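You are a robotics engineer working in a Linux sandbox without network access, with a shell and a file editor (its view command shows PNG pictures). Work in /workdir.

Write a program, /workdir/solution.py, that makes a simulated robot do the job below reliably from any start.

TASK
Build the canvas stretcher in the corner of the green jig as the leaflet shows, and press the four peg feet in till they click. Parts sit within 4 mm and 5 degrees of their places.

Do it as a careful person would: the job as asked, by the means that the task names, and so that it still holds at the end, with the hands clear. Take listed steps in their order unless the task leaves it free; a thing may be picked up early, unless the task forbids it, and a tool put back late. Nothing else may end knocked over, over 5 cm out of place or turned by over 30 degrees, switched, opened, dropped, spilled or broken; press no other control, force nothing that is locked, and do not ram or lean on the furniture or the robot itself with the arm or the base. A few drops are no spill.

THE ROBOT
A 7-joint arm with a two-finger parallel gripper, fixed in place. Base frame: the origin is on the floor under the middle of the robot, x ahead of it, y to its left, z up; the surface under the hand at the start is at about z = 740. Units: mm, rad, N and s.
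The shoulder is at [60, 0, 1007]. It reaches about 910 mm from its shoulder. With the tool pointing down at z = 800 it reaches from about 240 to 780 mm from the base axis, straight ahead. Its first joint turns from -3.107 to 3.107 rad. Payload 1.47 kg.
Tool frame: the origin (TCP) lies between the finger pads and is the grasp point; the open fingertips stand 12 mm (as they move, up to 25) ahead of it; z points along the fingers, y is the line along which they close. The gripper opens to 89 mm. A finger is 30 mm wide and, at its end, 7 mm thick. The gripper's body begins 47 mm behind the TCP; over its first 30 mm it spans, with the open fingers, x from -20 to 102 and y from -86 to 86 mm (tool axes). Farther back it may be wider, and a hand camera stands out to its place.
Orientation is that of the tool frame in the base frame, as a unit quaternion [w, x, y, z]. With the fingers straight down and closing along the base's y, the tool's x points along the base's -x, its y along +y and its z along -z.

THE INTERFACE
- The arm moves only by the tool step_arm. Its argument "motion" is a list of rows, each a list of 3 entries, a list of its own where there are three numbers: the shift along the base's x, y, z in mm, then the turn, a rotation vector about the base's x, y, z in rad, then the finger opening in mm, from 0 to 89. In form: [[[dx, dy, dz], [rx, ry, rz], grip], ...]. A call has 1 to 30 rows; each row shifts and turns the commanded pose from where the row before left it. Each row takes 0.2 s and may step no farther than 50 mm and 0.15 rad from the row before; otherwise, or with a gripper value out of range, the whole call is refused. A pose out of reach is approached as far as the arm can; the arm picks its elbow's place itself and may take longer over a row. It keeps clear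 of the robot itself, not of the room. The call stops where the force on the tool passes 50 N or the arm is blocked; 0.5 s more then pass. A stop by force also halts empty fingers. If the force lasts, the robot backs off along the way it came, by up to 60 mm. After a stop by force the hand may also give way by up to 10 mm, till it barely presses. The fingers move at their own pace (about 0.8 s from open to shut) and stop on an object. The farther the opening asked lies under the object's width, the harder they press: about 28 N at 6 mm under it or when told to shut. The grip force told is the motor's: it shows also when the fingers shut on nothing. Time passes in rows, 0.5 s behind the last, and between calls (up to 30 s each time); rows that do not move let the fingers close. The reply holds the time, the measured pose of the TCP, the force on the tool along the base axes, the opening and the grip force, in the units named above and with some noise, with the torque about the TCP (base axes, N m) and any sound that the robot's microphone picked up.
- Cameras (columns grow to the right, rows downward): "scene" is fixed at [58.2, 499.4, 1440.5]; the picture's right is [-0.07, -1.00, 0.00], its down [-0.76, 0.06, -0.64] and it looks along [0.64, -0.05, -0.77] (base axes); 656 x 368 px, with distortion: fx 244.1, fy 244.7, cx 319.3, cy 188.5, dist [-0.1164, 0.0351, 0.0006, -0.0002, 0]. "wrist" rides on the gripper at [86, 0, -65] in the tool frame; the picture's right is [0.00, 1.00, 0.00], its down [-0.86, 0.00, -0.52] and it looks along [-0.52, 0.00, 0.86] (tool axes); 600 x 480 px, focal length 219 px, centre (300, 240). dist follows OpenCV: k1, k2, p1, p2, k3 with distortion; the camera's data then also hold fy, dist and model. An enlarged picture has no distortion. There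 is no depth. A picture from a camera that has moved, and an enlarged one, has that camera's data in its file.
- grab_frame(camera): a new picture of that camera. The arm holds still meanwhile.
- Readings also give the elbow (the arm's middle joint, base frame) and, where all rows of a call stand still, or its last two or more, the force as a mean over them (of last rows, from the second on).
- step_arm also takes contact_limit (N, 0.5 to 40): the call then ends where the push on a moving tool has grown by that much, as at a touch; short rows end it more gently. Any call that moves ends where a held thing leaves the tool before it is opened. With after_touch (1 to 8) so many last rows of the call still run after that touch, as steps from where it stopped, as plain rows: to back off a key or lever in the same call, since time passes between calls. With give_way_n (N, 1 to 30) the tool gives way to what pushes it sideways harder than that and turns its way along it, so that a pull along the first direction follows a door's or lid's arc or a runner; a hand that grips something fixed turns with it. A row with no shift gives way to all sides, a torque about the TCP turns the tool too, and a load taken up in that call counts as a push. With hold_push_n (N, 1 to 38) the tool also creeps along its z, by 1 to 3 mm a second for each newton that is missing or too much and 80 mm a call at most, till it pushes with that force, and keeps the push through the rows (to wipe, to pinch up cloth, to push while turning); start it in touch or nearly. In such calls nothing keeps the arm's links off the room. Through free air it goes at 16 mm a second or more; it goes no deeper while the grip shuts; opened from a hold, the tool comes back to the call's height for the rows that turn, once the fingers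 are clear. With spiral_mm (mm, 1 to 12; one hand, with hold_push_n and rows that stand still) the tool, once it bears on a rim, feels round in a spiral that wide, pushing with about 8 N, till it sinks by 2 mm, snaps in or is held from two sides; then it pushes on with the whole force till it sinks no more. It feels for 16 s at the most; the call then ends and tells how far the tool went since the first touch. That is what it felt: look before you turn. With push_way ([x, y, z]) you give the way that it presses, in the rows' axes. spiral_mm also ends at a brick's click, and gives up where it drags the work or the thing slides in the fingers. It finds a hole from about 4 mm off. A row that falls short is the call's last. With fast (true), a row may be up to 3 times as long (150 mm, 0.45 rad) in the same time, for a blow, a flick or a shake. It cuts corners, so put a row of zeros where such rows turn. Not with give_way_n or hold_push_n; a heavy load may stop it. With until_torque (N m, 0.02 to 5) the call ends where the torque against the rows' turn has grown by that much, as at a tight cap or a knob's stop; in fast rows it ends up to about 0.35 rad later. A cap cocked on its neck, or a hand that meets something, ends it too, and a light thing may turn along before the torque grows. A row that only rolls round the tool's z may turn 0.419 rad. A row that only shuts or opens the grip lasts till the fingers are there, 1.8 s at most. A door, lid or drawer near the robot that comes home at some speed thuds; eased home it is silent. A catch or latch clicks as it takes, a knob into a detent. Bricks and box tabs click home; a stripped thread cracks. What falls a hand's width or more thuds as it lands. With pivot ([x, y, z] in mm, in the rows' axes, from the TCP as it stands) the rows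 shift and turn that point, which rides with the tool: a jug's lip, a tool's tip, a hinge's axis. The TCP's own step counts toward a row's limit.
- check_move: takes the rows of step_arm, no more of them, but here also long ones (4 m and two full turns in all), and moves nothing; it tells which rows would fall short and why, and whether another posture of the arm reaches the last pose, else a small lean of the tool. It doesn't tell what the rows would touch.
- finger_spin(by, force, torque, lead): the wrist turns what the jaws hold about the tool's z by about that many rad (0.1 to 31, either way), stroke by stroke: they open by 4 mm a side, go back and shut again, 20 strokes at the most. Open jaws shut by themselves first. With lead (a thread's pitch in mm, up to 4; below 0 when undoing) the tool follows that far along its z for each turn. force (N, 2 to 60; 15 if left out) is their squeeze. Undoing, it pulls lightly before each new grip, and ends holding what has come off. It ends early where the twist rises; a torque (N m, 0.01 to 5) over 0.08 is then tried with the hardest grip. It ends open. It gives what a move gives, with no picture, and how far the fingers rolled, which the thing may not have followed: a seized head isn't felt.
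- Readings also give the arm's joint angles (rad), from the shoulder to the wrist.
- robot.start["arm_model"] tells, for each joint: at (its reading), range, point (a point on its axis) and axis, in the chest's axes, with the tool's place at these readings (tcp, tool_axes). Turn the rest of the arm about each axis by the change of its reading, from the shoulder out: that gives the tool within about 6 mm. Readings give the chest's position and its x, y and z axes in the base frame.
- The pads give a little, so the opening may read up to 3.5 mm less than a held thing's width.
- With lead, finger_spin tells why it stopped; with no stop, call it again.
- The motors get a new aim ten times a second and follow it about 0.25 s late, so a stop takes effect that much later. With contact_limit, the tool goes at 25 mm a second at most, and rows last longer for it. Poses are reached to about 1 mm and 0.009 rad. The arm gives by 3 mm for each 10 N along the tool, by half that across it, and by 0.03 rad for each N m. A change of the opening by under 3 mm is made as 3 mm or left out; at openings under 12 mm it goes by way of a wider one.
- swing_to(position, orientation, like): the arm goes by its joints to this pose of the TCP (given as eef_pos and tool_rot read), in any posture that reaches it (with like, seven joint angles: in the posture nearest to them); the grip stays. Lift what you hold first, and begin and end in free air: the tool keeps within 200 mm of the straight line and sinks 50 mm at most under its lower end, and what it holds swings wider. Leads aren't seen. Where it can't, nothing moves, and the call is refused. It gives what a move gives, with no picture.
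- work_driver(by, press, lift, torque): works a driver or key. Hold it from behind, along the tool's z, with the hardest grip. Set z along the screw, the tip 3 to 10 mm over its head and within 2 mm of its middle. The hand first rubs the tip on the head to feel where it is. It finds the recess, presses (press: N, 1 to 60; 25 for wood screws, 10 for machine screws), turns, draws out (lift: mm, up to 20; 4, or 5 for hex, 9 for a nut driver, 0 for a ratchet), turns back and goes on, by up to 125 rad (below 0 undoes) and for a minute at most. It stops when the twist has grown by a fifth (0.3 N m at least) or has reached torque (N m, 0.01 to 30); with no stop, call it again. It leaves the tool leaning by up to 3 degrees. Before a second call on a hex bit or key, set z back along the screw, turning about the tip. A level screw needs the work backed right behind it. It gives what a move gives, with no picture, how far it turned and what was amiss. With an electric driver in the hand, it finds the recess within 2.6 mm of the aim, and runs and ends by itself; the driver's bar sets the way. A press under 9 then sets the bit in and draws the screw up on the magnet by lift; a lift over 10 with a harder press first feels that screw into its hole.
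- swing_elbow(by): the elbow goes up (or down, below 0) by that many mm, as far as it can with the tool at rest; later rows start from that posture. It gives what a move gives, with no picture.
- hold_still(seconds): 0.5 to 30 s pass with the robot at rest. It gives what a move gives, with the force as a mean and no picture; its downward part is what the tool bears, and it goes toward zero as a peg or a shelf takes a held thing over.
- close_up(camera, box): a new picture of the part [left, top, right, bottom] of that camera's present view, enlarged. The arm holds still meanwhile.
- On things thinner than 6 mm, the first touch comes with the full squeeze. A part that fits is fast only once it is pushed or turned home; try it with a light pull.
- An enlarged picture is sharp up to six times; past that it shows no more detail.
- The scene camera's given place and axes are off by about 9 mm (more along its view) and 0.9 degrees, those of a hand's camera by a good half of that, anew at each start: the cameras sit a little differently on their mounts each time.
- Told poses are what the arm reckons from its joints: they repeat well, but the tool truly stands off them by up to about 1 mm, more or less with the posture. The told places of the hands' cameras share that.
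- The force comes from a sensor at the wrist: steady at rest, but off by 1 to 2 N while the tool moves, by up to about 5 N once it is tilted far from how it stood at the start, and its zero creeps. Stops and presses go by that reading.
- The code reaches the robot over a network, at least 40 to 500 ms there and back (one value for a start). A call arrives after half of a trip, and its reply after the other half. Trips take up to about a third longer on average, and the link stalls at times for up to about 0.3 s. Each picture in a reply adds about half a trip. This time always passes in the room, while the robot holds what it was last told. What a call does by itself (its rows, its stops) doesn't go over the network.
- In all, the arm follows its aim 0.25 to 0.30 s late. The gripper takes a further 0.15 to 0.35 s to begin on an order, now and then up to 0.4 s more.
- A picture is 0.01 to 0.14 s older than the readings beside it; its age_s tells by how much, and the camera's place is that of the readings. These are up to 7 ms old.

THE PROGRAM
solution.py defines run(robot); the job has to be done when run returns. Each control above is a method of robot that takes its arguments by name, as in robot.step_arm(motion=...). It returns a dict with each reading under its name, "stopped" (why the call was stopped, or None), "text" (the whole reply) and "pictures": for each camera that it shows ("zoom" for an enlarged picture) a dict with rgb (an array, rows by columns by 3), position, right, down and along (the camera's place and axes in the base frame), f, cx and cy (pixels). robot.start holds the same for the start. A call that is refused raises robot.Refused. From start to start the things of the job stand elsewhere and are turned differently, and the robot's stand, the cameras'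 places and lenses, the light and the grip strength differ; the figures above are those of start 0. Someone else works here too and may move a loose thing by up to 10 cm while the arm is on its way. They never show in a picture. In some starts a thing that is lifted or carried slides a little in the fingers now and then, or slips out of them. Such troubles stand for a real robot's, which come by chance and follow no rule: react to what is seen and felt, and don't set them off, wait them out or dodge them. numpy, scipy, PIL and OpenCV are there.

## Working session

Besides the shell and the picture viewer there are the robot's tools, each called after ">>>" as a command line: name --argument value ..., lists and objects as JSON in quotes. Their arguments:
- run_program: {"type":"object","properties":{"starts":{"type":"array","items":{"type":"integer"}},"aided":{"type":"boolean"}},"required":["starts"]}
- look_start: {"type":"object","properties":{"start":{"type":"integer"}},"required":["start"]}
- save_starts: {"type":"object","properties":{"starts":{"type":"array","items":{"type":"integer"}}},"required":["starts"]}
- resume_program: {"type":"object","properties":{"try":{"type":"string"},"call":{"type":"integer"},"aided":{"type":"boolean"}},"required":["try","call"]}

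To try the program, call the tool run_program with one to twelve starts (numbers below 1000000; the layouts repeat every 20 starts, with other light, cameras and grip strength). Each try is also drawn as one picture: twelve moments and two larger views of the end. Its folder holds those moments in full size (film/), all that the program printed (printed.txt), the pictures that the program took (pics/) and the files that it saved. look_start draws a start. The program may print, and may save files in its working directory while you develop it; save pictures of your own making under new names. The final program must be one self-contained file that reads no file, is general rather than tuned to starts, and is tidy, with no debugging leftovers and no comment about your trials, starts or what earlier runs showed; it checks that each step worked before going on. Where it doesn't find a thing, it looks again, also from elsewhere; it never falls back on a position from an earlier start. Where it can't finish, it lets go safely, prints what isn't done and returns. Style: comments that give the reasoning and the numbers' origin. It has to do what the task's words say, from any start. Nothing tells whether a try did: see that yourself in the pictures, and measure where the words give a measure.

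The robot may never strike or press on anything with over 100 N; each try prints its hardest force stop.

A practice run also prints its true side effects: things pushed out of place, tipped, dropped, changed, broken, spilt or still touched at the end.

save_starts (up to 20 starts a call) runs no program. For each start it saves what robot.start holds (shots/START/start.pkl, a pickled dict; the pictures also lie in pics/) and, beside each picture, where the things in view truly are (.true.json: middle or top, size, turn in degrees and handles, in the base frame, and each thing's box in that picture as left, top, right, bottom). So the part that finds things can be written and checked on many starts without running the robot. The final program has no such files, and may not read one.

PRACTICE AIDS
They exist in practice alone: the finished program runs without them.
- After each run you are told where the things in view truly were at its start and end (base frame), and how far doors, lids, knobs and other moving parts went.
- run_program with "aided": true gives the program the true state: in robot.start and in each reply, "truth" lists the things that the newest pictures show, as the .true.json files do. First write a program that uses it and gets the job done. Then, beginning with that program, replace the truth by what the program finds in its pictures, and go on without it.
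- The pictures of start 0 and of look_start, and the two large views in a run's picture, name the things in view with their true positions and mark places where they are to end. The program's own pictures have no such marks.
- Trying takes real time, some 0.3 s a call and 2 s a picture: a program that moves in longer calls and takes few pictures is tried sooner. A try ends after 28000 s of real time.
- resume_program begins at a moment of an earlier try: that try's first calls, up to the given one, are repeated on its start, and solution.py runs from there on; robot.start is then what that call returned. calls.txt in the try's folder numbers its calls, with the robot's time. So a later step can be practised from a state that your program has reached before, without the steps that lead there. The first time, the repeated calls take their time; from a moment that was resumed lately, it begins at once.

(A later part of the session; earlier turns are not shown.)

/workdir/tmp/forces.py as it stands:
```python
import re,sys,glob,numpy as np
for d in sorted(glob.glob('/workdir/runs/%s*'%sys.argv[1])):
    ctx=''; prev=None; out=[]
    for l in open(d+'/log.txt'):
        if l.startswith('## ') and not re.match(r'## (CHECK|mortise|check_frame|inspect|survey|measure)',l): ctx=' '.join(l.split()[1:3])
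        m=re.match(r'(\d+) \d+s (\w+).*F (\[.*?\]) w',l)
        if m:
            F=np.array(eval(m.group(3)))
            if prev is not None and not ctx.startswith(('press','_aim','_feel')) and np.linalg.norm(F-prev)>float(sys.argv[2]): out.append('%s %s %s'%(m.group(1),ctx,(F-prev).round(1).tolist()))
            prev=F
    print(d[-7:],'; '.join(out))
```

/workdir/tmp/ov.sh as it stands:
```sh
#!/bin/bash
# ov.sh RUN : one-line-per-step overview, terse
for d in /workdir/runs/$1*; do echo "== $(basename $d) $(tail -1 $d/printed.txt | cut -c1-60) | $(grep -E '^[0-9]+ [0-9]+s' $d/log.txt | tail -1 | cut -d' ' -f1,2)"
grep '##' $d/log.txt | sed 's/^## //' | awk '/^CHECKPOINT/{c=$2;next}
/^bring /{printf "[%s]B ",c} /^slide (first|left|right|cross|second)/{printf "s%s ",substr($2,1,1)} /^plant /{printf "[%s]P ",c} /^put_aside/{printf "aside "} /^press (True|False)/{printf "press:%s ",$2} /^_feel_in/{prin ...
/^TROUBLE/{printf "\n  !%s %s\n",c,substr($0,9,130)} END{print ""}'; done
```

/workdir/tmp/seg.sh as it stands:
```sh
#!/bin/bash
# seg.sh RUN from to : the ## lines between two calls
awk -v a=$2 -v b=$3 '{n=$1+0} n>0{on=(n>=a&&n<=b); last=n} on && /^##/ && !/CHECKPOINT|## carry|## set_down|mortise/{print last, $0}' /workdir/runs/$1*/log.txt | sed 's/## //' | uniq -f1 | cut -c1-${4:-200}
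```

>>> run_program --starts '[72,73,74,76,77,78,79,80,81,82,83,84]'

```text
start 72: the program ran to its end; ended at 885 s after 592 calls; force stops 0; side effects: none; picture: runs/046_start72/film.png
truly, at the start (base frame, mm): long bar middle [49.0, 576.0, 754.0], turned 88.0 degrees; long bar middle [225.0, 501.0, 755.0], turned -129.0 degrees; cross brace middle [160.0, 522.0, 755.0], turned -129.0 degrees; short bar middle [482.0, 141.0, 755.0], turned 48.0 degrees; short bar middle [588.0, 122.0, 755.0], turned -135.0 degrees; peg foot middle [677.0, 18.0, 749.0], turned 160.0 degrees; peg foot middle [498.0, 14.0, 749.0], turned -25.0 degrees; peg foot middle [767.0, 185.0, 749.0], turned 179.0 degrees; peg foot middle [706.0, 103.0, 754.0], turned -76.0 degrees; short bar board middle [590.0, 124.0, 749.0], turned -45.0 degrees
truly, at the end (base frame, mm): long bar middle [338.0, 284.0, 769.0], turned 135.0 degrees; long bar middle [458.0, 404.0, 769.0], turned -45.0 degrees; cross brace middle [398.0, 344.0, 769.0], turned -135.0 degrees; short bar middle [320.0, 423.0, 769.0], turned 45.0 degrees; short bar middle [476.0, 267.0, 769.0], turned -135.0 degrees; peg foot middle [416.0, 207.0, 785.0], turned 166.0 degrees; peg foot middle [380.0, 482.0, 785.0], turned 143.0 degrees; peg foot middle [260.0, 362.0, 785.0], turned -37.0 degrees; peg foot middle [536.0, 326.0, 785.0], turned -69.0 degrees; corner jig middle [385.0, 329.0, 754.0], turned -45.0 degrees; long bar board middle [172.0, 538.0, 743.0], turned -39.0 degrees; stretcher leaflet middle [596.0, 555.0, 873.0], turned -50.0 degrees; short bar board middle [590.0, 123.0, 749.0], turned -45.0 degrees
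The stretcher is built and its four pegs have clicked in.
calls 589

start 73: the program ran to its end; ended at 1089 s after 591 calls; force stops 0; side effects: none; picture: runs/046_start73/film.png
truly, at the start (base frame, mm): long bar middle [39.0, 679.0, 753.0], turned -56.0 degrees; long bar middle [231.0, 555.0, 755.0], turned 45.0 degrees; cross brace middle [122.0, 526.0, 755.0], turned 48.0 degrees; short bar middle [547.0, 244.0, 755.0], turned -135.0 degrees; short bar middle [588.0, 192.0, 755.0], turned -135.0 degrees; peg foot middle [669.0, 80.0, 749.0], turned 62.0 degrees; peg foot middle [513.0, 69.0, 749.0], turned -48.0 degrees; peg foot middle [744.0, 274.0, 749.0], turned 110.0 degrees; peg foot middle [785.0, 204.0, 749.0], turned 169.0 degrees; corner jig middle [385.0, 400.0, 754.0], turned -45.0 degrees; short bar board middle [590.0, 194.0, 749.0], turned -45.0 degrees; stretcher leaflet middle [561.0, 654.0, 873.0], turned -31.0 degrees
truly, at the end (base frame, mm): long bar middle [337.0, 356.0, 769.0], turned 135.0 degrees; long bar middle [457.0, 476.0, 769.0], turned -45.0 degrees; cross brace middle [397.0, 416.0, 769.0], turned -135.0 degrees; short bar middle [319.0, 494.0, 769.0], turned -135.0 degrees; short bar middle [475.0, 338.0, 769.0], turned -135.0 degrees; peg foot middle [535.0, 398.0, 785.0], turned -68.0 degrees; peg foot middle [260.0, 434.0, 785.0], turned -31.0 degrees; peg foot middle [379.0, 553.0, 785.0], turned 149.0 degrees; peg foot middle [414.0, 278.0, 785.0], turned 34.0 degrees; corner jig middle [385.0, 400.0, 754.0], turned -45.0 degrees; short bar board middle [590.0, 194.0, 749.0], turned -45.0 degrees; long bar board middle [167.0, 596.0, 743.0], turned -44.0 degrees; stretcher leaflet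 middle [561.0, 654.0, 873.0], turned -31.0 degrees
truly, parts that move: brown carton back bottom flap turns from 90 (shut) to 0 (open) degrees: 0 at the start, 0 to 0 on the way, 0 at the end; brown carton front bottom flap turns from 90 (shut) to 0 (open) degrees: 0 at the start, 0 to 0 on the way, 0 at the end
Looking again: the peg foot is not where it was.
The stretcher is built and its four pegs have clicked in.
calls 591

start 74: the program ran to its end; ended at 1007 s after 536 calls; force stops 0; side effects: none; picture: runs/046_start74/film.png
truly, at the start (base frame, mm): long bar middle [455.0, 314.0, 755.0], turned -180.0 degrees; long bar middle [459.0, 186.0, 755.0], turned -180.0 degrees; cross brace middle [435.0, 250.0, 755.0], turned -180.0 degrees; short bar middle [390.0, -238.0, 755.0], turned -170.0 degrees; short bar middle [452.0, -330.0, 755.0], turned -180.0 degrees; peg foot middle [309.0, -420.0, 749.0], turned -139.0 degrees; peg foot middle [295.0, -356.0, 749.0], turned -51.0 degrees; peg foot middle [626.0, -337.0, 749.0], turned 154.0 degrees; peg foot middle [602.0, -453.0, 749.0], turned 134.0 degrees; long bar board middle [455.0, 250.0, 743.0], turned -90.0 degrees; corner jig middle [455.0, -40.0, 754.0], turned -90.0 degrees; stretcher leaflet middle [731.0, -39.0, 873.0], turned -84.0 degrees
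truly, at the end (base frame, mm): long bar middle [390.0, -35.0, 769.0], turned 90.0 degrees; long bar middle [560.0, -36.0, 769.0], turned -90.0 degrees; cross brace middle [475.0, -35.0, 769.0], turned 0.0 degrees; short bar middle [475.0, 75.0, 769.0], turned 0.0 degrees; short bar middle [475.0, -146.0, 769.0], turned 0.0 degrees; peg foot middle [390.0, 75.0, 785.0], turned 117.0 degrees; peg foot middle [560.0, -146.0, 785.0], turned -92.0 degrees; peg foot middle [560.0, 74.0, 785.0], turned 91.0 degrees; peg foot middle [390.0, -145.0, 785.0], turned -51.0 degrees; corner jig middle [455.0, -40.0, 754.0], turned -90.0 degrees; stretcher leaflet middle [731.0, -39.0, 873.0], turned -84.0 degrees; long bar board middle [455.0, 250.0, 743.0], turned -90.0 degrees; short bar board middle [455.0, -330.0, 749.0], turned -90.0 degrees
Looking again: stopped in row 30: the held thing left the tool; the commanded pose is now the measured one.
The stretcher is built and its four pegs have clicked in.
calls 536

start 76: the program ran to its end; ended at 1077 s after 620 calls; force stops 0; side effects: none; picture: runs/046_start76/film.png
truly, at the start (base frame, mm): long bar middle [40.0, 668.0, 755.0], turned -134.0 degrees; long bar middle [135.0, 581.0, 755.0], turned -134.0 degrees; cross brace middle [72.0, 609.0, 755.0], turned -134.0 degrees; short bar middle [385.0, 181.0, 755.0], turned 49.0 degrees; short bar middle [465.0, 153.0, 755.0], turned -126.0 degrees; peg foot middle [564.0, 51.0, 749.0], turned -94.0 degrees; peg foot middle [476.0, 41.0, 749.0], turned 91.0 degrees; peg foot middle [639.0, 287.0, 749.0], turned -158.0 degrees; peg foot middle [662.0, 202.0, 754.0], turned -96.0 degrees; long bar board middle [86.0, 623.0, 743.0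], turned -44.0 degrees; corner jig middle [315.0, 400.0, 754.0], turned -45.0 degrees
truly, at the end (base frame, mm): long bar middle [266.0, 357.0, 769.0], turned 135.0 degrees; long bar middle [385.0, 477.0, 769.0], turned -45.0 degrees; cross brace middle [326.0, 417.0, 769.0], turned 45.0 degrees; short bar middle [248.0, 495.0, 769.0], turned 45.0 degrees; short bar middle [404.0, 339.0, 769.0], turned 45.0 degrees; peg foot middle [343.0, 279.0, 785.0], turned 163.0 degrees; peg foot middle [463.0, 399.0, 785.0], turned -52.0 degrees; peg foot middle [308.0, 555.0, 785.0], turned 160.0 degrees; peg foot middle [188.0, 435.0, 785.0], turned 16.0 degrees; corner jig middle [315.0, 400.0, 754.0], turned -45.0 degrees; stretcher leaflet middle [544.0, 563.0, 873.0], turned -46.0 degrees; short bar board middle [520.0, 195.0, 749.0], turned -45.0 degrees; long bar board middle [86.0, 623.0, 743.0], turned -44.0 degrees
truly, parts that move: brown carton back bottom flap turns from 90 (shut) to 0 (open) degrees: 0 at the start, 0 to 0 on the way, 0 at the end; brown carton front bottom flap turns from 90 (shut) to 0 (open) degrees: 0 at the start, 0 to 0 on the way, 0 at the end; brown carton left bottom flap turns from 90 (shut) to 0 (open) degrees: 0 at the start, 0 to 0 on the way, 0 at the end
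Looking again: stopped in row 5: the held thing left the tool; the commanded pose is now the measured one.
The stretcher is built and its four pegs have clicked in.
calls 620

start 77: the program ran to its end; ended at 1236 s after 619 calls; force stops 0; side effects: none; picture: runs/046_start77/film.png
truly, at the start (base frame, mm): long bar middle [441.0, 454.0, 755.0], turned 175.0 degrees; long bar middle [477.0, 315.0, 755.0], turned -11.0 degrees; cross brace middle [416.0, 392.0, 755.0], turned 175.0 degrees; short bar middle [459.0, -164.0, 755.0], turned -180.0 degrees; short bar middle [452.0, -230.0, 755.0], turned -180.0 degrees; peg foot middle [339.0, -375.0, 749.0], turned 99.0 degrees; peg foot middle [307.0, -254.0, 749.0], turned 130.0 degrees; peg foot middle [466.0, -333.0, 751.0], turned -117.0 degrees; peg foot middle [609.0, -239.0, 749.0], turned -77.0 degrees; long bar board middle [436.0, 390.0, 743.0], turned -95.0 degrees; corner jig middle [455.0, 60.0, 754.0], turned -90.0 degrees
truly, at the end (base frame, mm): long bar middle [390.0, 63.0, 769.0], turned 90.0 degrees; long bar middle [559.0, 63.0, 769.0], turned -90.0 degrees; cross brace middle [475.0, 63.0, 769.0], turned 0.0 degrees; short bar middle [475.0, 173.0, 769.0], turned 180.0 degrees; short bar middle [475.0, -47.0, 769.0], turned -180.0 degrees; peg foot middle [390.0, -47.0, 785.0], turned 121.0 degrees; peg foot middle [390.0, 173.0, 785.0], turned 153.0 degrees; peg foot middle [560.0, -47.0, 785.0], turned -154.0 degrees; peg foot middle [559.0, 173.0, 785.0], turned 85.0 degrees; corner jig middle [455.0, 60.0, 754.0], turned -90.0 degrees; stretcher leaflet middle [746.0, 28.0, 873.0], turned -86.0 degrees; short bar board middle [451.0, -231.0, 749.0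], turned -91.0 degrees; long bar board middle [436.0, 390.0, 743.0], turned -95.0 degrees
Looking again: the peg foot is not where it was.
The stretcher is built and its four pegs have clicked in.
calls 619

start 78: the program ran to its end; ended at 1036 s after 660 calls; force stops 0; side effects: none; picture: runs/046_start78/film.png
truly, at the start (base frame, mm): long bar middle [135.0, 650.0, 755.0], turned -135.0 degrees; long bar middle [228.0, 562.0, 755.0], turned -135.0 degrees; cross brace middle [166.0, 590.0, 755.0], turned -135.0 degrees; short bar middle [547.0, 244.0, 755.0], turned -135.0 degrees; short bar middle [588.0, 192.0, 755.0], turned -135.0 degrees; peg foot middle [486.0, 92.0, 749.0], turned -35.0 degrees; peg foot middle [652.0, 57.0, 749.0], turned 27.0 degrees; peg foot middle [685.0, 320.0, 749.0], turned 28.0 degrees; peg foot middle [691.0, 126.0, 749.0], turned -58.0 degrees; corner jig middle [385.0, 400.0, 754.0], turned -45.0 degrees; long bar board middle [180.0, 605.0, 743.0], turned -45.0 degrees; stretcher leaflet middle [549.0, 660.0, 873.0], turned -40.0 degrees
truly, at the end (base frame, mm): long bar middle [337.0, 356.0, 769.0], turned 135.0 degrees; long bar middle [456.0, 477.0, 769.0], turned -45.0 degrees; cross brace middle [397.0, 417.0, 769.0], turned 45.0 degrees; short bar middle [319.0, 494.0, 769.0], turned -135.0 degrees; short bar middle [475.0, 339.0, 769.0], turned -135.0 degrees; peg foot middle [534.0, 399.0, 785.0], turned -77.0 degrees; peg foot middle [415.0, 278.0, 785.0], turned -34.0 degrees; peg foot middle [379.0, 554.0, 785.0], turned 157.0 degrees; peg foot middle [259.0, 434.0, 785.0], turned 89.0 degrees; corner jig middle [385.0, 400.0, 754.0], turned -45.0 degrees; short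 bar board middle [591.0, 194.0, 749.0], turned -45.0 degrees; long bar board middle [180.0, 605.0, 743.0], turned -45.0 degrees; stretcher leaflet middle [549.0, 660.0, 873.0], turned -40.0 degrees
Looking again: stopped in row 16: the held thing left the tool; the commanded pose is now the measured one.
The stretcher is built and its four pegs have clicked in.
calls 660

start 79: the program ran to its end; ended at 1010 s after 617 calls; force stops 0; side effects: none; picture: runs/046_start79/film.png
truly, at the start (base frame, mm): long bar middle [428.0, 301.0, 755.0], turned 174.0 degrees; long bar middle [418.0, 173.0, 755.0], turned 174.0 degrees; cross brace middle [401.0, 239.0, 755.0], turned 174.0 degrees; short bar middle [459.0, -264.0, 755.0], turned 180.0 degrees; short bar middle [452.0, -330.0, 755.0], turned 180.0 degrees; peg foot middle [295.0, -474.0, 749.0], turned 104.0 degrees; peg foot middle [292.0, -354.0, 749.0], turned 21.0 degrees; peg foot middle [512.0, -372.0, 755.0], turned 178.0 degrees; peg foot middle [622.0, -333.0, 749.0], turned -168.0 degrees; short bar board middle [455.0, -330.0, 749.0], turned -90.0 degrees; corner jig middle [455.0, -40.0, 754.0], turned -90.0 degrees
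truly, at the end (base frame, mm): long bar middle [390.0, -36.0, 769.0], turned 90.0 degrees; long bar middle [560.0, -36.0, 769.0], turned -90.0 degrees; cross brace middle [475.0, -36.0, 769.0], turned 0.0 degrees; short bar middle [475.0, 74.0, 769.0], turned 180.0 degrees; short bar middle [475.0, -146.0, 769.0], turned 0.0 degrees; peg foot middle [390.0, -146.0, 785.0], turned -164.0 degrees; peg foot middle [390.0, 74.0, 785.0], turned 124.0 degrees; peg foot middle [560.0, -146.0, 785.0], turned -63.0 degrees; peg foot middle [560.0, 74.0, 785.0], turned 88.0 degrees; corner jig middle [455.0, -40.0, 754.0], turned -90.0 degrees; short bar board middle [457.0, -330.0, 749.0], turned -90.0 degrees; stretcher leaflet middle [779.0, 50.0, 873.0], turned -95.0 degrees; long bar board middle [421.0, 237.0, 743.0], turned -96.0 degrees
The stretcher is built and its four pegs have clicked in.
calls 617

start 80: the program ran to its end; ended at 1232 s after 627 calls; force stops 0; side effects: none; picture: runs/046_start80/film.png
truly, at the start (base frame, mm): long bar middle [172.0, 597.0, 755.0], turned -131.0 degrees; long bar middle [271.0, 517.0, 755.0], turned -131.0 degrees; cross brace middle [207.0, 541.0, 755.0], turned -131.0 degrees; short bar middle [582.0, 209.0, 755.0], turned -135.0 degrees; short bar middle [553.0, 92.0, 755.0], turned -128.0 degrees; peg foot middle [559.0, -9.0, 749.0], turned 0.0 degrees; peg foot middle [654.0, 60.0, 755.0], turned 54.0 degrees; peg foot middle [716.0, 296.0, 749.0], turned -76.0 degrees; peg foot middle [771.0, 242.0, 749.0], turned -43.0 degrees; short bar board middle [626.0, 159.0, 749.0], turned -45.0 degrees
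truly, at the end (base frame, mm): long bar middle [373.0, 321.0, 769.0], turned 135.0 degrees; long bar middle [492.0, 441.0, 769.0], turned -45.0 degrees; cross brace middle [432.0, 381.0, 769.0], turned -135.0 degrees; short bar middle [354.0, 459.0, 769.0], turned -135.0 degrees; short bar middle [510.0, 303.0, 769.0], turned 45.0 degrees; peg foot middle [450.0, 243.0, 785.0], turned -46.0 degrees; peg foot middle [295.0, 399.0, 785.0], turned 129.0 degrees; peg foot middle [414.0, 518.0, 785.0], turned 164.0 degrees; peg foot middle [570.0, 363.0, 785.0], turned -78.0 degrees; corner jig middle [421.0, 364.0, 754.0], turned -45.0 degrees; long bar board middle [220.0, 556.0, 743.0], turned -41.0 degrees; short bar board middle [629.0, 164.0, 749.0], turned -45.0 degrees; stretcher leaflet middle [724.0, 499.0, 873.0], turned -47.0 degrees
truly, parts that move: brown carton back bottom flap turns from 90 (shut) to 0 (open) degrees: 0 at the start, 0 to 0 on the way, 0 at the end; brown carton back wall turns from 90 (shut) to 0 (open) degrees: 178 at the start, 178 to 178 on the way, 178 at the end; brown carton front bottom flap turns from 90 (shut) to 0 (open) degrees: 0 at the start, 0 to 0 on the way, 0 at the end; brown carton left bottom flap turns from 90 (shut) to 0 (open) degrees: 0 at the start, 0 to 0 on the way, 0 at the end
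Looking again: the cross brace is not where it was.
The stretcher is built and its four pegs have clicked in.
calls 627

start 81: the program ran to its end; ended at 1189 s after 761 calls; force stops 0; side effects: none; picture: runs/046_start81/film.png
truly, at the start (base frame, mm): long bar middle [82.0, 702.0, 755.0], turned -136.0 degrees; long bar middle [173.0, 613.0, 755.0], turned -136.0 degrees; cross brace middle [112.0, 642.0, 755.0], turned -136.0 degrees; short bar middle [511.0, 279.0, 755.0], turned -135.0 degrees; short bar middle [553.0, 228.0, 755.0], turned -135.0 degrees; peg foot middle [422.0, 180.0, 751.0], turned -151.0 degrees; peg foot middle [580.0, 50.0, 749.0], turned -154.0 degrees; peg foot middle [745.0, 272.0, 749.0], turned -8.0 degrees; peg foot middle [668.0, 286.0, 754.0], turned 79.0 degrees; short bar board middle [555.0, 230.0, 749.0], turned -45.0 degrees; corner jig middle [350.0, 435.0, 754.0], turned -45.0 degrees; red painting t-shirt middle [838.0, 161.0, 775.0], its own corners (two of the hem, then the upper outer ends) [[813.0, 101.0, 741.0], [815.0, 170.0, 741.0], [920.0, 228.0, 741.0], [883.0, 150.0, 741.0]], the middle of its top edge [864.0, 157.0, 817.0], 17% lying open
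truly, at the end (base frame, mm): long bar middle [301.0, 392.0, 769.0], turned 135.0 degrees; long bar middle [421.0, 512.0, 769.0], turned -45.0 degrees; cross brace middle [361.0, 453.0, 769.0], turned 45.0 degrees; short bar middle [283.0, 530.0, 769.0], turned -135.0 degrees; short bar middle [439.0, 375.0, 769.0], turned -135.0 degrees; peg foot middle [343.0, 590.0, 785.0], turned 169.0 degrees; peg foot middle [379.0, 314.0, 785.0], turned -46.0 degrees; peg foot middle [224.0, 470.0, 785.0], turned 144.0 degrees; peg foot middle [499.0, 434.0, 785.0], turned -91.0 degrees; corner jig middle [350.0, 435.0, 754.0], turned -45.0 degrees; stretcher leaflet middle [569.0, 585.0, 873.0], turned -46.0 degrees; short bar board middle [555.0, 230.0, 749.0], turned -45.0 degrees; long bar board middle [126.0, 656.0, 743.0], turned -46.0 degrees
The stretcher is built and its four pegs have clicked in.
calls 761

start 82: the program ran to its end; ended at 859 s after 548 calls; force stops 0; side effects: none; picture: runs/046_start82/film.png
truly, at the start (base frame, mm): long bar middle [21.0, 659.0, 749.0], turned -119.0 degrees; long bar middle [222.0, 564.0, 755.0], turned -132.0 degrees; cross brace middle [123.0, 529.0, 755.0], turned -128.0 degrees; short bar middle [547.0, 244.0, 755.0], turned -135.0 degrees; short bar middle [588.0, 192.0, 755.0], turned -135.0 degrees; peg foot middle [640.0, 106.0, 754.0], turned -62.0 degrees; peg foot middle [490.0, 85.0, 749.0], turned -55.0 degrees; peg foot middle [751.0, 275.0, 749.0], turned -68.0 degrees; peg foot middle [695.0, 129.0, 749.0], turned -33.0 degrees; short bar board middle [590.0, 194.0, 749.0], turned -45.0 degrees; corner jig middle [385.0, 400.0, 754.0], turned -45.0 degrees
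truly, at the end (base frame, mm): long bar middle [336.0, 357.0, 769.0], turned 135.0 degrees; long bar middle [456.0, 477.0, 769.0], turned -45.0 degrees; cross brace middle [396.0, 417.0, 769.0], turned -135.0 degrees; short bar middle [318.0, 495.0, 769.0], turned -135.0 degrees; short bar middle [474.0, 339.0, 769.0], turned -135.0 degrees; peg foot middle [258.0, 434.0, 785.0], turned 130.0 degrees; peg foot middle [378.0, 555.0, 785.0], turned 154.0 degrees; peg foot middle [534.0, 399.0, 785.0], turned -85.0 degrees; peg foot middle [415.0, 279.0, 785.0], turned 146.0 degrees; corner jig middle [385.0, 400.0, 754.0], turned -45.0 degrees; short bar board middle [590.0, 194.0, 749.0], turned -45.0 degrees; long bar board middle [172.0, 604.0, 743.0], turned -42.0 degrees; stretcher leaflet middle [569.0, 656.0, 873.0], turned -29.0 degrees
The stretcher is built and its four pegs have clicked in.
calls 548

start 83: the program ran to its end; ended at 886 s after 551 calls; force stops 0; side effects: none; picture: runs/046_start83/film.png
truly, at the start (base frame, mm): long bar middle [27.0, 686.0, 755.0], turned -136.0 degrees; long bar middle [119.0, 597.0, 755.0], turned -136.0 degrees; cross brace middle [57.0, 626.0, 755.0], turned -136.0 degrees; short bar middle [419.0, 284.0, 755.0], turned 41.0 degrees; short bar middle [482.0, 228.0, 755.0], turned -135.0 degrees; peg foot middle [520.0, 71.0, 749.0], turned 78.0 degrees; peg foot middle [332.0, 172.0, 749.0], turned 139.0 degrees; peg foot middle [660.0, 229.0, 749.0], turned 164.0 degrees; peg foot middle [639.0, 184.0, 749.0], turned 153.0 degrees; short bar board middle [484.0, 230.0, 749.0], turned -45.0 degrees; corner jig middle [279.0, 435.0, 754.0], turned -45.0 degrees
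truly, at the end (base frame, mm): long bar middle [230.0, 392.0, 769.0], turned 135.0 degrees; long bar middle [351.0, 511.0, 769.0], turned -45.0 degrees; cross brace middle [291.0, 452.0, 769.0], turned 45.0 degrees; short bar middle [213.0, 530.0, 769.0], turned 45.0 degrees; short bar middle [369.0, 374.0, 769.0], turned -135.0 degrees; peg foot middle [429.0, 433.0, 785.0], turned -56.0 degrees; peg foot middle [273.0, 589.0, 785.0], turned 166.0 degrees; peg foot middle [153.0, 470.0, 785.0], turned 160.0 degrees; peg foot middle [308.0, 314.0, 785.0], turned 28.0 degrees; corner jig middle [279.0, 435.0, 754.0], turned -45.0 degrees; long bar board middle [72.0, 640.0, 743.0], turned -46.0 degrees; stretcher leaflet middle [563.0, 574.0, 873.0], turned -53.0 degrees; short bar board middle [484.0, 230.0, 749.0], turned -45.0 degrees
The stretcher is built and its four pegs have clicked in.
calls 551

start 84: the program ran to its end; ended at 904 s after 603 calls; force stops 0; side effects: none; picture: runs/046_start84/film.png
truly, at the start (base frame, mm): long bar middle [128.0, 550.0, 755.0], turned -139.0 degrees; long bar middle [215.0, 456.0, 755.0], turned -139.0 degrees; cross brace middle [155.0, 488.0, 755.0], turned -139.0 degrees; short bar middle [547.0, 173.0, 755.0], turned -135.0 degrees; short bar middle [588.0, 122.0, 755.0], turned -135.0 degrees; peg foot middle [606.0, -35.0, 749.0], turned -65.0 degrees; peg foot middle [457.0, 19.0, 749.0], turned 92.0 degrees; peg foot middle [675.0, 64.0, 754.0], turned -75.0 degrees; peg foot middle [618.0, 107.0, 755.0], turned 139.0 degrees; long bar board middle [170.0, 502.0, 743.0], turned -49.0 degrees; corner jig middle [385.0, 329.0, 754.0], turned -45.0 degrees; yellow towel middle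 [141.0, 828.0, 762.0], its own corners [[70.0, 820.0, 741.0], [102.0, 733.0, 768.0], [140.0, 733.0, 741.0], [283.0, 883.0, 743.0]], 28% lying open
truly, at the end (base frame, mm): long bar middle [336.0, 286.0, 769.0], turned 135.0 degrees; long bar middle [456.0, 406.0, 769.0], turned -45.0 degrees; cross brace middle [397.0, 346.0, 769.0], turned 45.0 degrees; short bar middle [319.0, 424.0, 769.0], turned -135.0 degrees; short bar middle [475.0, 268.0, 769.0], turned 45.0 degrees; peg foot middle [414.0, 208.0, 785.0], turned 163.0 degrees; peg foot middle [378.0, 483.0, 785.0], turned 136.0 degrees; peg foot middle [259.0, 364.0, 785.0], turned 89.0 degrees; peg foot middle [534.0, 328.0, 785.0], turned -39.0 degrees; corner jig middle [386.0, 329.0, 754.0], turned -45.0 degrees; long bar board middle [170.0, 502.0, 743.0], turned -49.0 degrees; stretcher leaflet middle [548.0, 613.0, 873.0], turned -43.0 degrees; short bar board middle [591.0, 124.0, 749.0], turned -45.0 degrees
Looking again: the fingers met something beside the cross brace.
The stretcher is built and its four pegs have clicked in.
calls 603
```

```bash
cd /workdir && tmp/ov.sh 046 | cut -c1-200; grep "##" runs/046_start81/log.txt | grep -v "CHECKPOINT\|mortise\|bias\|measure_held" | cut -c1-150 | sed -n 1,200p | awk 'NR>40' | cut -c1-130
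```

```text
== 046_start72 calls 589 | 589 885s
[53]B sf [97]B sl sl sl [169]B sr sr [228]B sc sc [286]B ss ss [347]P aside [372]P in:True press:True [416]P aside [440]P in:True press:True [486]P in:True press:True [529]P in:True press:True sl 
== 046_start73 calls 591 | 591 1089s
[54]B sf [98]B sl sl [155]B sr sr sr [227]B sc sc sc [303]B ss [347]P 
  !347 in pick_up the peg foot is not where it was
[380]P aside [404]P in:True press:True [451]P in:True press:True [494]P in:True press:True [542]P in:True press:True 
== 046_start74 calls 536 | 536 1007s
[53]B sf [99]B 
  !99 in carry stopped in row 30: the held thing left the tool; the commanded pose is now the measured one
[134]B sl sl [191]B sr sr [248]B sc sc [307]B ss [352]P in:True press:True [399]P in:True press:True [444]P in:True press:True [489]P in:True press:True 
== 046_start76 calls 620 | 620 1076s
[55]B sf [100]B sl sl [157]B sr sr [214]B sc sc [272]B 
  !272 in carry stopped in row 5: the held thing left the tool; the commanded pose is now the measured one
[308]B ss ss [374]P in:True press:True [427]P aside [451]P in:True press:True [499]P aside [524]P in:True press:True [568]P in:True press:True 
== 046_start77 calls 619 | 619 1236s
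[53]B sf [97]B sl sl sl [170]B sr sr sr [241]B sc sc [300]B ss [345]P in:True press:True [392]P aside 
  !392 in pick_up the peg foot is not where it was
[424]P aside [449]P in:True press:True [493]P aside [518]P in:True press:True sl [575]P in:True press:True 
== 046_start78 calls 660 | 660 1036s
[54]B sf [98]B sl sl sl [171]B sr sr sl sr [257]B sc sc [316]B ss sl [374]P aside [398]P in:True press:True [446]P in:True press:True [499]P in:True press:True sr sc [576]P 
  !576 in carry stopped in row 16: the held thing left the tool; the commanded pose is now the measured one
[616]P in:True press:True 
== 046_start79 calls 617 | 617 1010s
[55]B sf [99]B sl sl sl [171]B sr sr [229]B sc sc [288]B ss [331]P in:True press:True [377]P aside [401]P in:True press:True [445]P in:True press:True [495]P in:True press:False sl sl ss press:True 
== 046_start80 calls 627 | 627 1232s
[54]B sf sf sf [131]B sl sl [188]B sr sr [245]B 
  !245 in pick_up the cross brace is not where it was
[277]B sc sc [336]B ss [382]P in:True press:True [430]P aside [455]P in:True press:True [505]P aside [531]P in:True press:True [579]P in:True press:True 
== 046_start81 calls 761 | 761 1189s
[55]B sf [100]B sl sl [158]B sr sr [214]B sc sc [273]B ss sl sl sr sr [381]P in:True press:True ss [449]P aside [473]P in:True press:True sf sl sl sf sl sr sc ss [647]P aside [672]P in:True press:True
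== 046_start82 calls 548 | 548 858s
[54]B sf sf [116]B sl sl [172]B sr sr [228]B sc sc [286]B ss [330]P in:True press:True [384]P aside [409]P in:True press:True [457]P in:True press:True [503]P in:True press:True 
== 046_start83 calls 551 | 551 886s
[55]B sf [100]B sl sl [157]B sr sr [213]B sc sc sc sc sc [317]B ss [361]P in:True press:True [407]P in:True press:True [455]P in:True press:True [499]P in:True press:True 
== 046_start84 calls 603 | 603 904s
[54]B sf [100]B sl sl [157]B sr sr [214]B 
  !214 in pick_up the fingers met something beside the cross brace
[249]B aside [279]B sc sc [339]B ss [386]P in:True press:True [438]P aside [462]P in:True press:True [510]P in:True press:True [556]P in:True press:True 
## check_frame *-0.6,-0.6,-0.3,-0.4 | *-0.2,0.2,-0.6,-0.6 | *0.0,-0.4,-0.5,-0.5 | *0.0,0.3,-0.1,-0.1  jig [350.6 435.3] -45.00 
## bring second long bar
## inspect long [-378.3, 0.3, -5.5]/89 
## pick_up long [-378.3, 0.3, -5.5]/89 w34/58 cost 0.0 hold [ 0.  0. 20.] lean 0
## carry 
## set_down 
## check_frame *-0.5,-0.5,-0.3,-0.3 | *-0.2,0.2,-0.6,-0.6 | *-0.1,-0.5,-0.3,-0.3 | *-0.0,0.3,0.0,0.0 | 1.9,1.9,-44.1,-44.4  jig [3
## slide second long bar
## check_frame *0.4,0.4,-0.3,-0.5 | -0.2,-2.5,-0.4,-0.4 | *-0.2,-1.3,-0.2,-0.2 | -0.4,-2.5,0.2,0.2 | -2.7,-2.7,-0.0,-0.1  jig [350
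## slide left short bar
## check_frame *0.7,0.7,-0.4,-0.4 | -0.2,-1.6,-1.2,-1.2 | *-0.3,-1.4,-0.2,-0.1 | -0.6,-1.3,0.1,0.1 | -1.5,-1.5,0.0,-0.3  jig [351.
## slide left short bar
## check_frame *0.7,0.7,-0.5,-0.4 | *0.2,0.3,-0.5,-0.5 | -0.1,1.5,-0.0,-0.0 | -0.5,1.4,0.3,0.3 | 1.3,1.3,-0.0,-0.5  jig [350.7 435
## slide right short bar
## check_frame *-0.7,-0.7,-0.3,-0.6 | *0.1,0.5,-0.4,-0.4 | 0.9,1.7,-0.7,-0.7 | *0.5,0.9,0.3,0.3 | *0.2,0.2,-0.2,-0.5  jig [350.6 4
## slide right short bar
## check_frame *-0.4,-0.4,-0.4,-0.6 | *0.0,-1.0,-0.4,-0.3 | *-0.2,-0.6,-1.0,-1.0 | *0.3,-1.2,0.3,0.3 | *-1.3,-1.3,-0.4,-0.6  jig [
## plant far left peg
## inspect peg f[234.8, -125.3, -7.5]/-138 
## pick_up peg f[234.8, -125.3, -7.5]/-138 w19/41 cost 0.0 hold [-6.  0. 21.] lean 9
## carry 
## _aim_peg in hand [ 1.2 -0.2 21. ] [-0.91 -0.01  0.41] hole off [-0.4 -0.1  0. ] 
## _feel_in True [-0.2  0.  -7.7] n408 pads 0.2 
## press far left peg
## check_frame *-0.2,-0.2,-0.4,-0.8 | *-0.3,-1.4,-0.1,-0.1 | *-0.6,-1.1,-1.0,-1.0 | *-0.1,-1.4,0.4,0.4 | -1.6,-1.6,-0.4,-0.7  jig 
## press True 
## slide second long bar
## check_frame *-0.3,-0.3,-0.4,-0.6 | *-0.2,-0.7,-0.4,-0.4 | *-0.4,0.9,-1.0,-1.0 | *0.0,1.0,0.3,0.3 | *0.7,0.7,0.4,0.2  jig [350.8
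## plant far right peg
## inspect peg f[334.2, 123.1, -7.3]/-129 
## put_aside peg foot
## pick_up peg f[334.2, 123.1, -7.3]/-129 w38/60 cost 0.9 hold [11.  0. 16.] lean 0
## carry 
## set_down 
## plant far right peg
## inspect peg f[287.7, 58.3, -4.8]/-180 
## pick_up peg f[287.7, 58.3, -4.8]/-180 w19/41 cost 0.0 hold [-6.  0. 21.] lean 24
## carry 
## _aim_peg in hand [ 1.6  1.3 22.1] [-0.92 -0.01  0.39] hole off [-0.   0.1  0. ] 
## _feel_in True [-0.7 -0.1 -8.5] n499 pads -0.8 
## press far right peg
## check_frame 0.5,0.5,-3.4,-1.0 | *-0.9,0.2,-0.0,-0.0 | -0.1,1.7,2.0,2.0 | -0.7,2.1,2.0,2.0 | 1.7,1.7,0.0,-0.1  jig [351.  435.6]
## press True 
## slide first long bar
## check_frame *0.4,0.4,-0.5,-0.3 | -0.3,-1.5,-0.7,-0.7 | *0.1,0.3,-0.9,-0.9 | *-0.1,0.4,0.2,0.2 | 0.2,0.2,-4.0,-3.1  jig [350.8 4
## slide left short bar
## check_frame *1.8,1.8,-0.5,-0.4 | -1.2,-1.8,-0.5,-0.4 | *0.2,-0.9,-0.9,-0.9 | 0.1,-1.6,0.2,0.3 | -1.1,-1.1,-3.7,-3.1  jig [350.7
## slide left short bar
## check_frame 2.3,2.3,-0.4,-0.4 | *-0.2,-0.2,0.4,0.4 | *-0.3,0.9,-0.9,-0.9 | *-0.8,0.7,0.3,0.3 | 1.0,1.0,-3.8,-3.5  jig [351.2 43
## slide first long bar
## check_frame *0.3,0.3,-0.6,-0.3 | -0.5,2.6,0.3,0.3 | 0.9,3.2,-0.7,-0.7 | -0.0,3.1,0.3,0.3 | 3.0,3.0,-4.0,-3.4  jig [350.9 435.8]
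## slide left short bar
## check_frame *-0.0,-0.0,-0.4,-0.4 | *-1.0,-0.4,0.9,0.9 | 1.0,3.4,-0.9,-0.9 | 0.4,2.7,0.3,0.3 | 3.3,3.3,-3.2,-3.5  jig [350.9 435
## slide right short bar
## check_frame *-0.5,-0.5,-0.3,-0.4 | *-0.1,-0.8,0.8,0.8 | *-0.2,-0.1,-0.2,-0.2 | 0.6,-1.1,0.3,0.3 | -1.0,-1.0,-4.2,-3.2  jig [350
## slide cross brace
## check_frame *-0.5,-0.5,-0.3,-0.4 | *-0.1,-0.4,0.7,0.7 | *-0.2,0.0,-0.2,-0.2 | *-0.2,-0.6,2.1,2.1 | -0.8,-0.8,-3.8,-2.1  jig [35
## slide second long bar
## check_frame *-0.4,-0.4,-0.4,-0.4 | *-0.0,-0.8,0.7,0.7 | *-0.2,-0.0,-0.2,-0.2 | *-0.3,-0.4,2.1,2.1 | *0.2,0.2,-0.0,0.2  jig [350
## plant near left peg
## inspect peg f[399.2, 167.0, -10.4]/-143 
## put_aside peg foot
## pick_up peg f[399.2, 167.0, -10.4]/-143 w19/41 cost 1.6 hold [17.  0. 19.] lean 15
## carry 
## set_down 
## plant near left peg
## inspect peg f[290.6, 57.2, -4.3]/179 
## pick_up peg f[290.6, 57.2, -4.3]/179 w19/41 cost 0.0 hold [-6.  0. 21.] lean 23
## carry 
## _aim_peg in hand [ 0.8 -0.3 21.5] [-0.9   0.    0.43] hole off [-0.5  0.9  0. ] 
## _feel_in True [ 0.3  0.3 -8.7] n697 pads -0.1 
## press near left peg
## check_frame *-0.6,-0.6,-0.3,-0.5 | *0.1,-0.7,0.8,0.8 | *-0.1,0.1,-0.2,-0.2 | *-0.1,-0.4,2.1,2.1 | *0.8,0.8,-0.4,-0.3  jig [351.
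## press True 
## plant near right peg
## inspect peg f[432.9, -114.8, -10.7]/71 
## pick_up peg f[432.9, -114.8, -10.7]/71 w19/41 cost 0.0 hold [-6.  0. 21.] lean 23
## carry 
## _aim_peg in hand [ 1.8  1.1 22.4] [-0.91  0.01  0.41] hole off [0.2 0.6 0. ] 
## _feel_in True [-0.3  0.3 -8.2] n741 pads -0.4 
## press near right peg
## check_frame *-0.7,-0.7,-0.3,-0.5 | *0.1,-0.4,0.8,0.8 | *0.0,0.2,-0.2,-0.2 | *-0.1,-0.2,2.1,2.1 | *0.9,0.9,-0.4,-0.6  jig [351. 
## press True 
```

View /workdir/runs/046_start81/film.png

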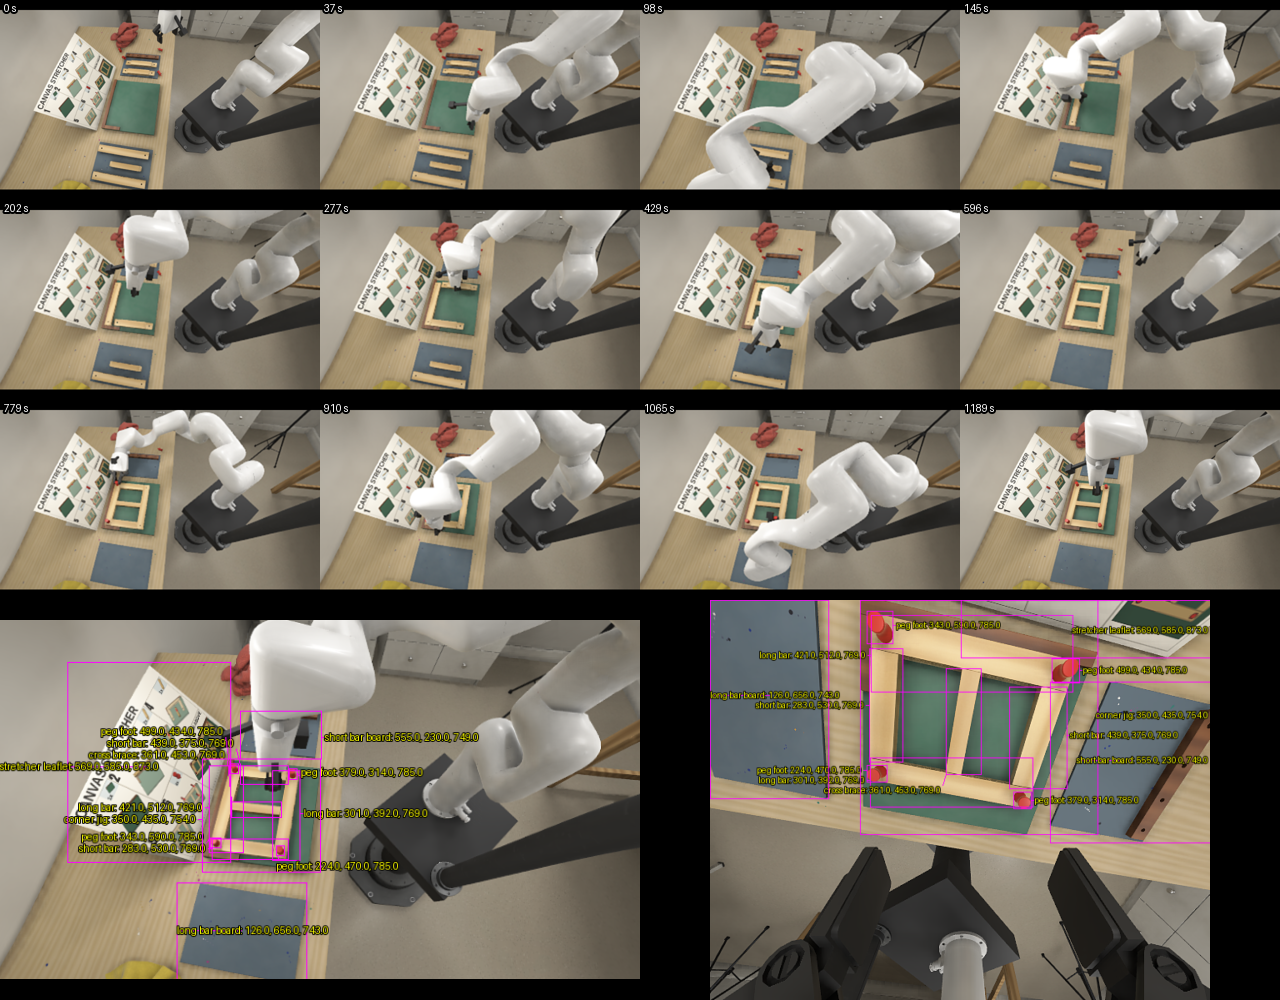

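```bash
cd /workdir && tmp/seg.sh 046_start84 214 280 200 | grep -v "close_up" | head -70
```

```text
214 bring cross brace
219 inspect cross[-276.8, -50.0, -5.2]/86 
219 pick_up cross[-276.8, -50.0, -5.2]/86 w24/48 cost 0.0 hold [ 0.  0. 20.] lean 0
226 TROUBLE in pick_up the fingers met something beside the cross brace
246 survey peg f[320.9, 1.6, -4.7]/86 peg f[418.9, -103.4, -10.9]/159 peg f[397.0, 15.8, -8.0]/164 peg f[266.5, -164.2, -9.8]/-44 cross[-276.5, -50.3, -6.3]/86 long [-314.9, -44.8, -6.2]/87 (15s)
248 check_frame *0.1,0.1,-0.5,-0.4 | *-0.1,0.2,0.1,0.1 | *-0.1,0.5,0.3,0.3  jig [387.1 328.5] -44.99 
249 bring cross brace
254 inspect cross[-277.1, -50.3, -5.3]/86 
254 put_aside cross brace
254 drag_clear cross brace
278 survey peg f[418.8, -103.9, -11.6]/160 peg f[397.0, 15.4, -8.4]/164 peg f[269.0, -165.1, -13.8]/-42 peg f[320.9, 1.8, -4.5]/86 cross[-259.2, -51.7, -6.2]/84 long [-315.0, -44.6, -6.1]/87 (15s)
279 bring cross brace
```

```bash
cd /workdir && tmp/seg.sh 046_start79 495 617 170 | grep "##\|F \[[^]]*, [0-9][0-9]\.[0-9]\]" | cut -c1-150 | head -60; python3 tmp/forces.py 046 7 | cut -c1-200 | head -30
```

```text
start72 
start73 
start74 
start76 
start77 
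start78 
start79 
start80 
start81 
start82 
start83 
start84 261 drag_clear cross [-0.5, -3.9, 9.5]; 263 drag_clear cross [2.6, -2.2, -7.7]
```

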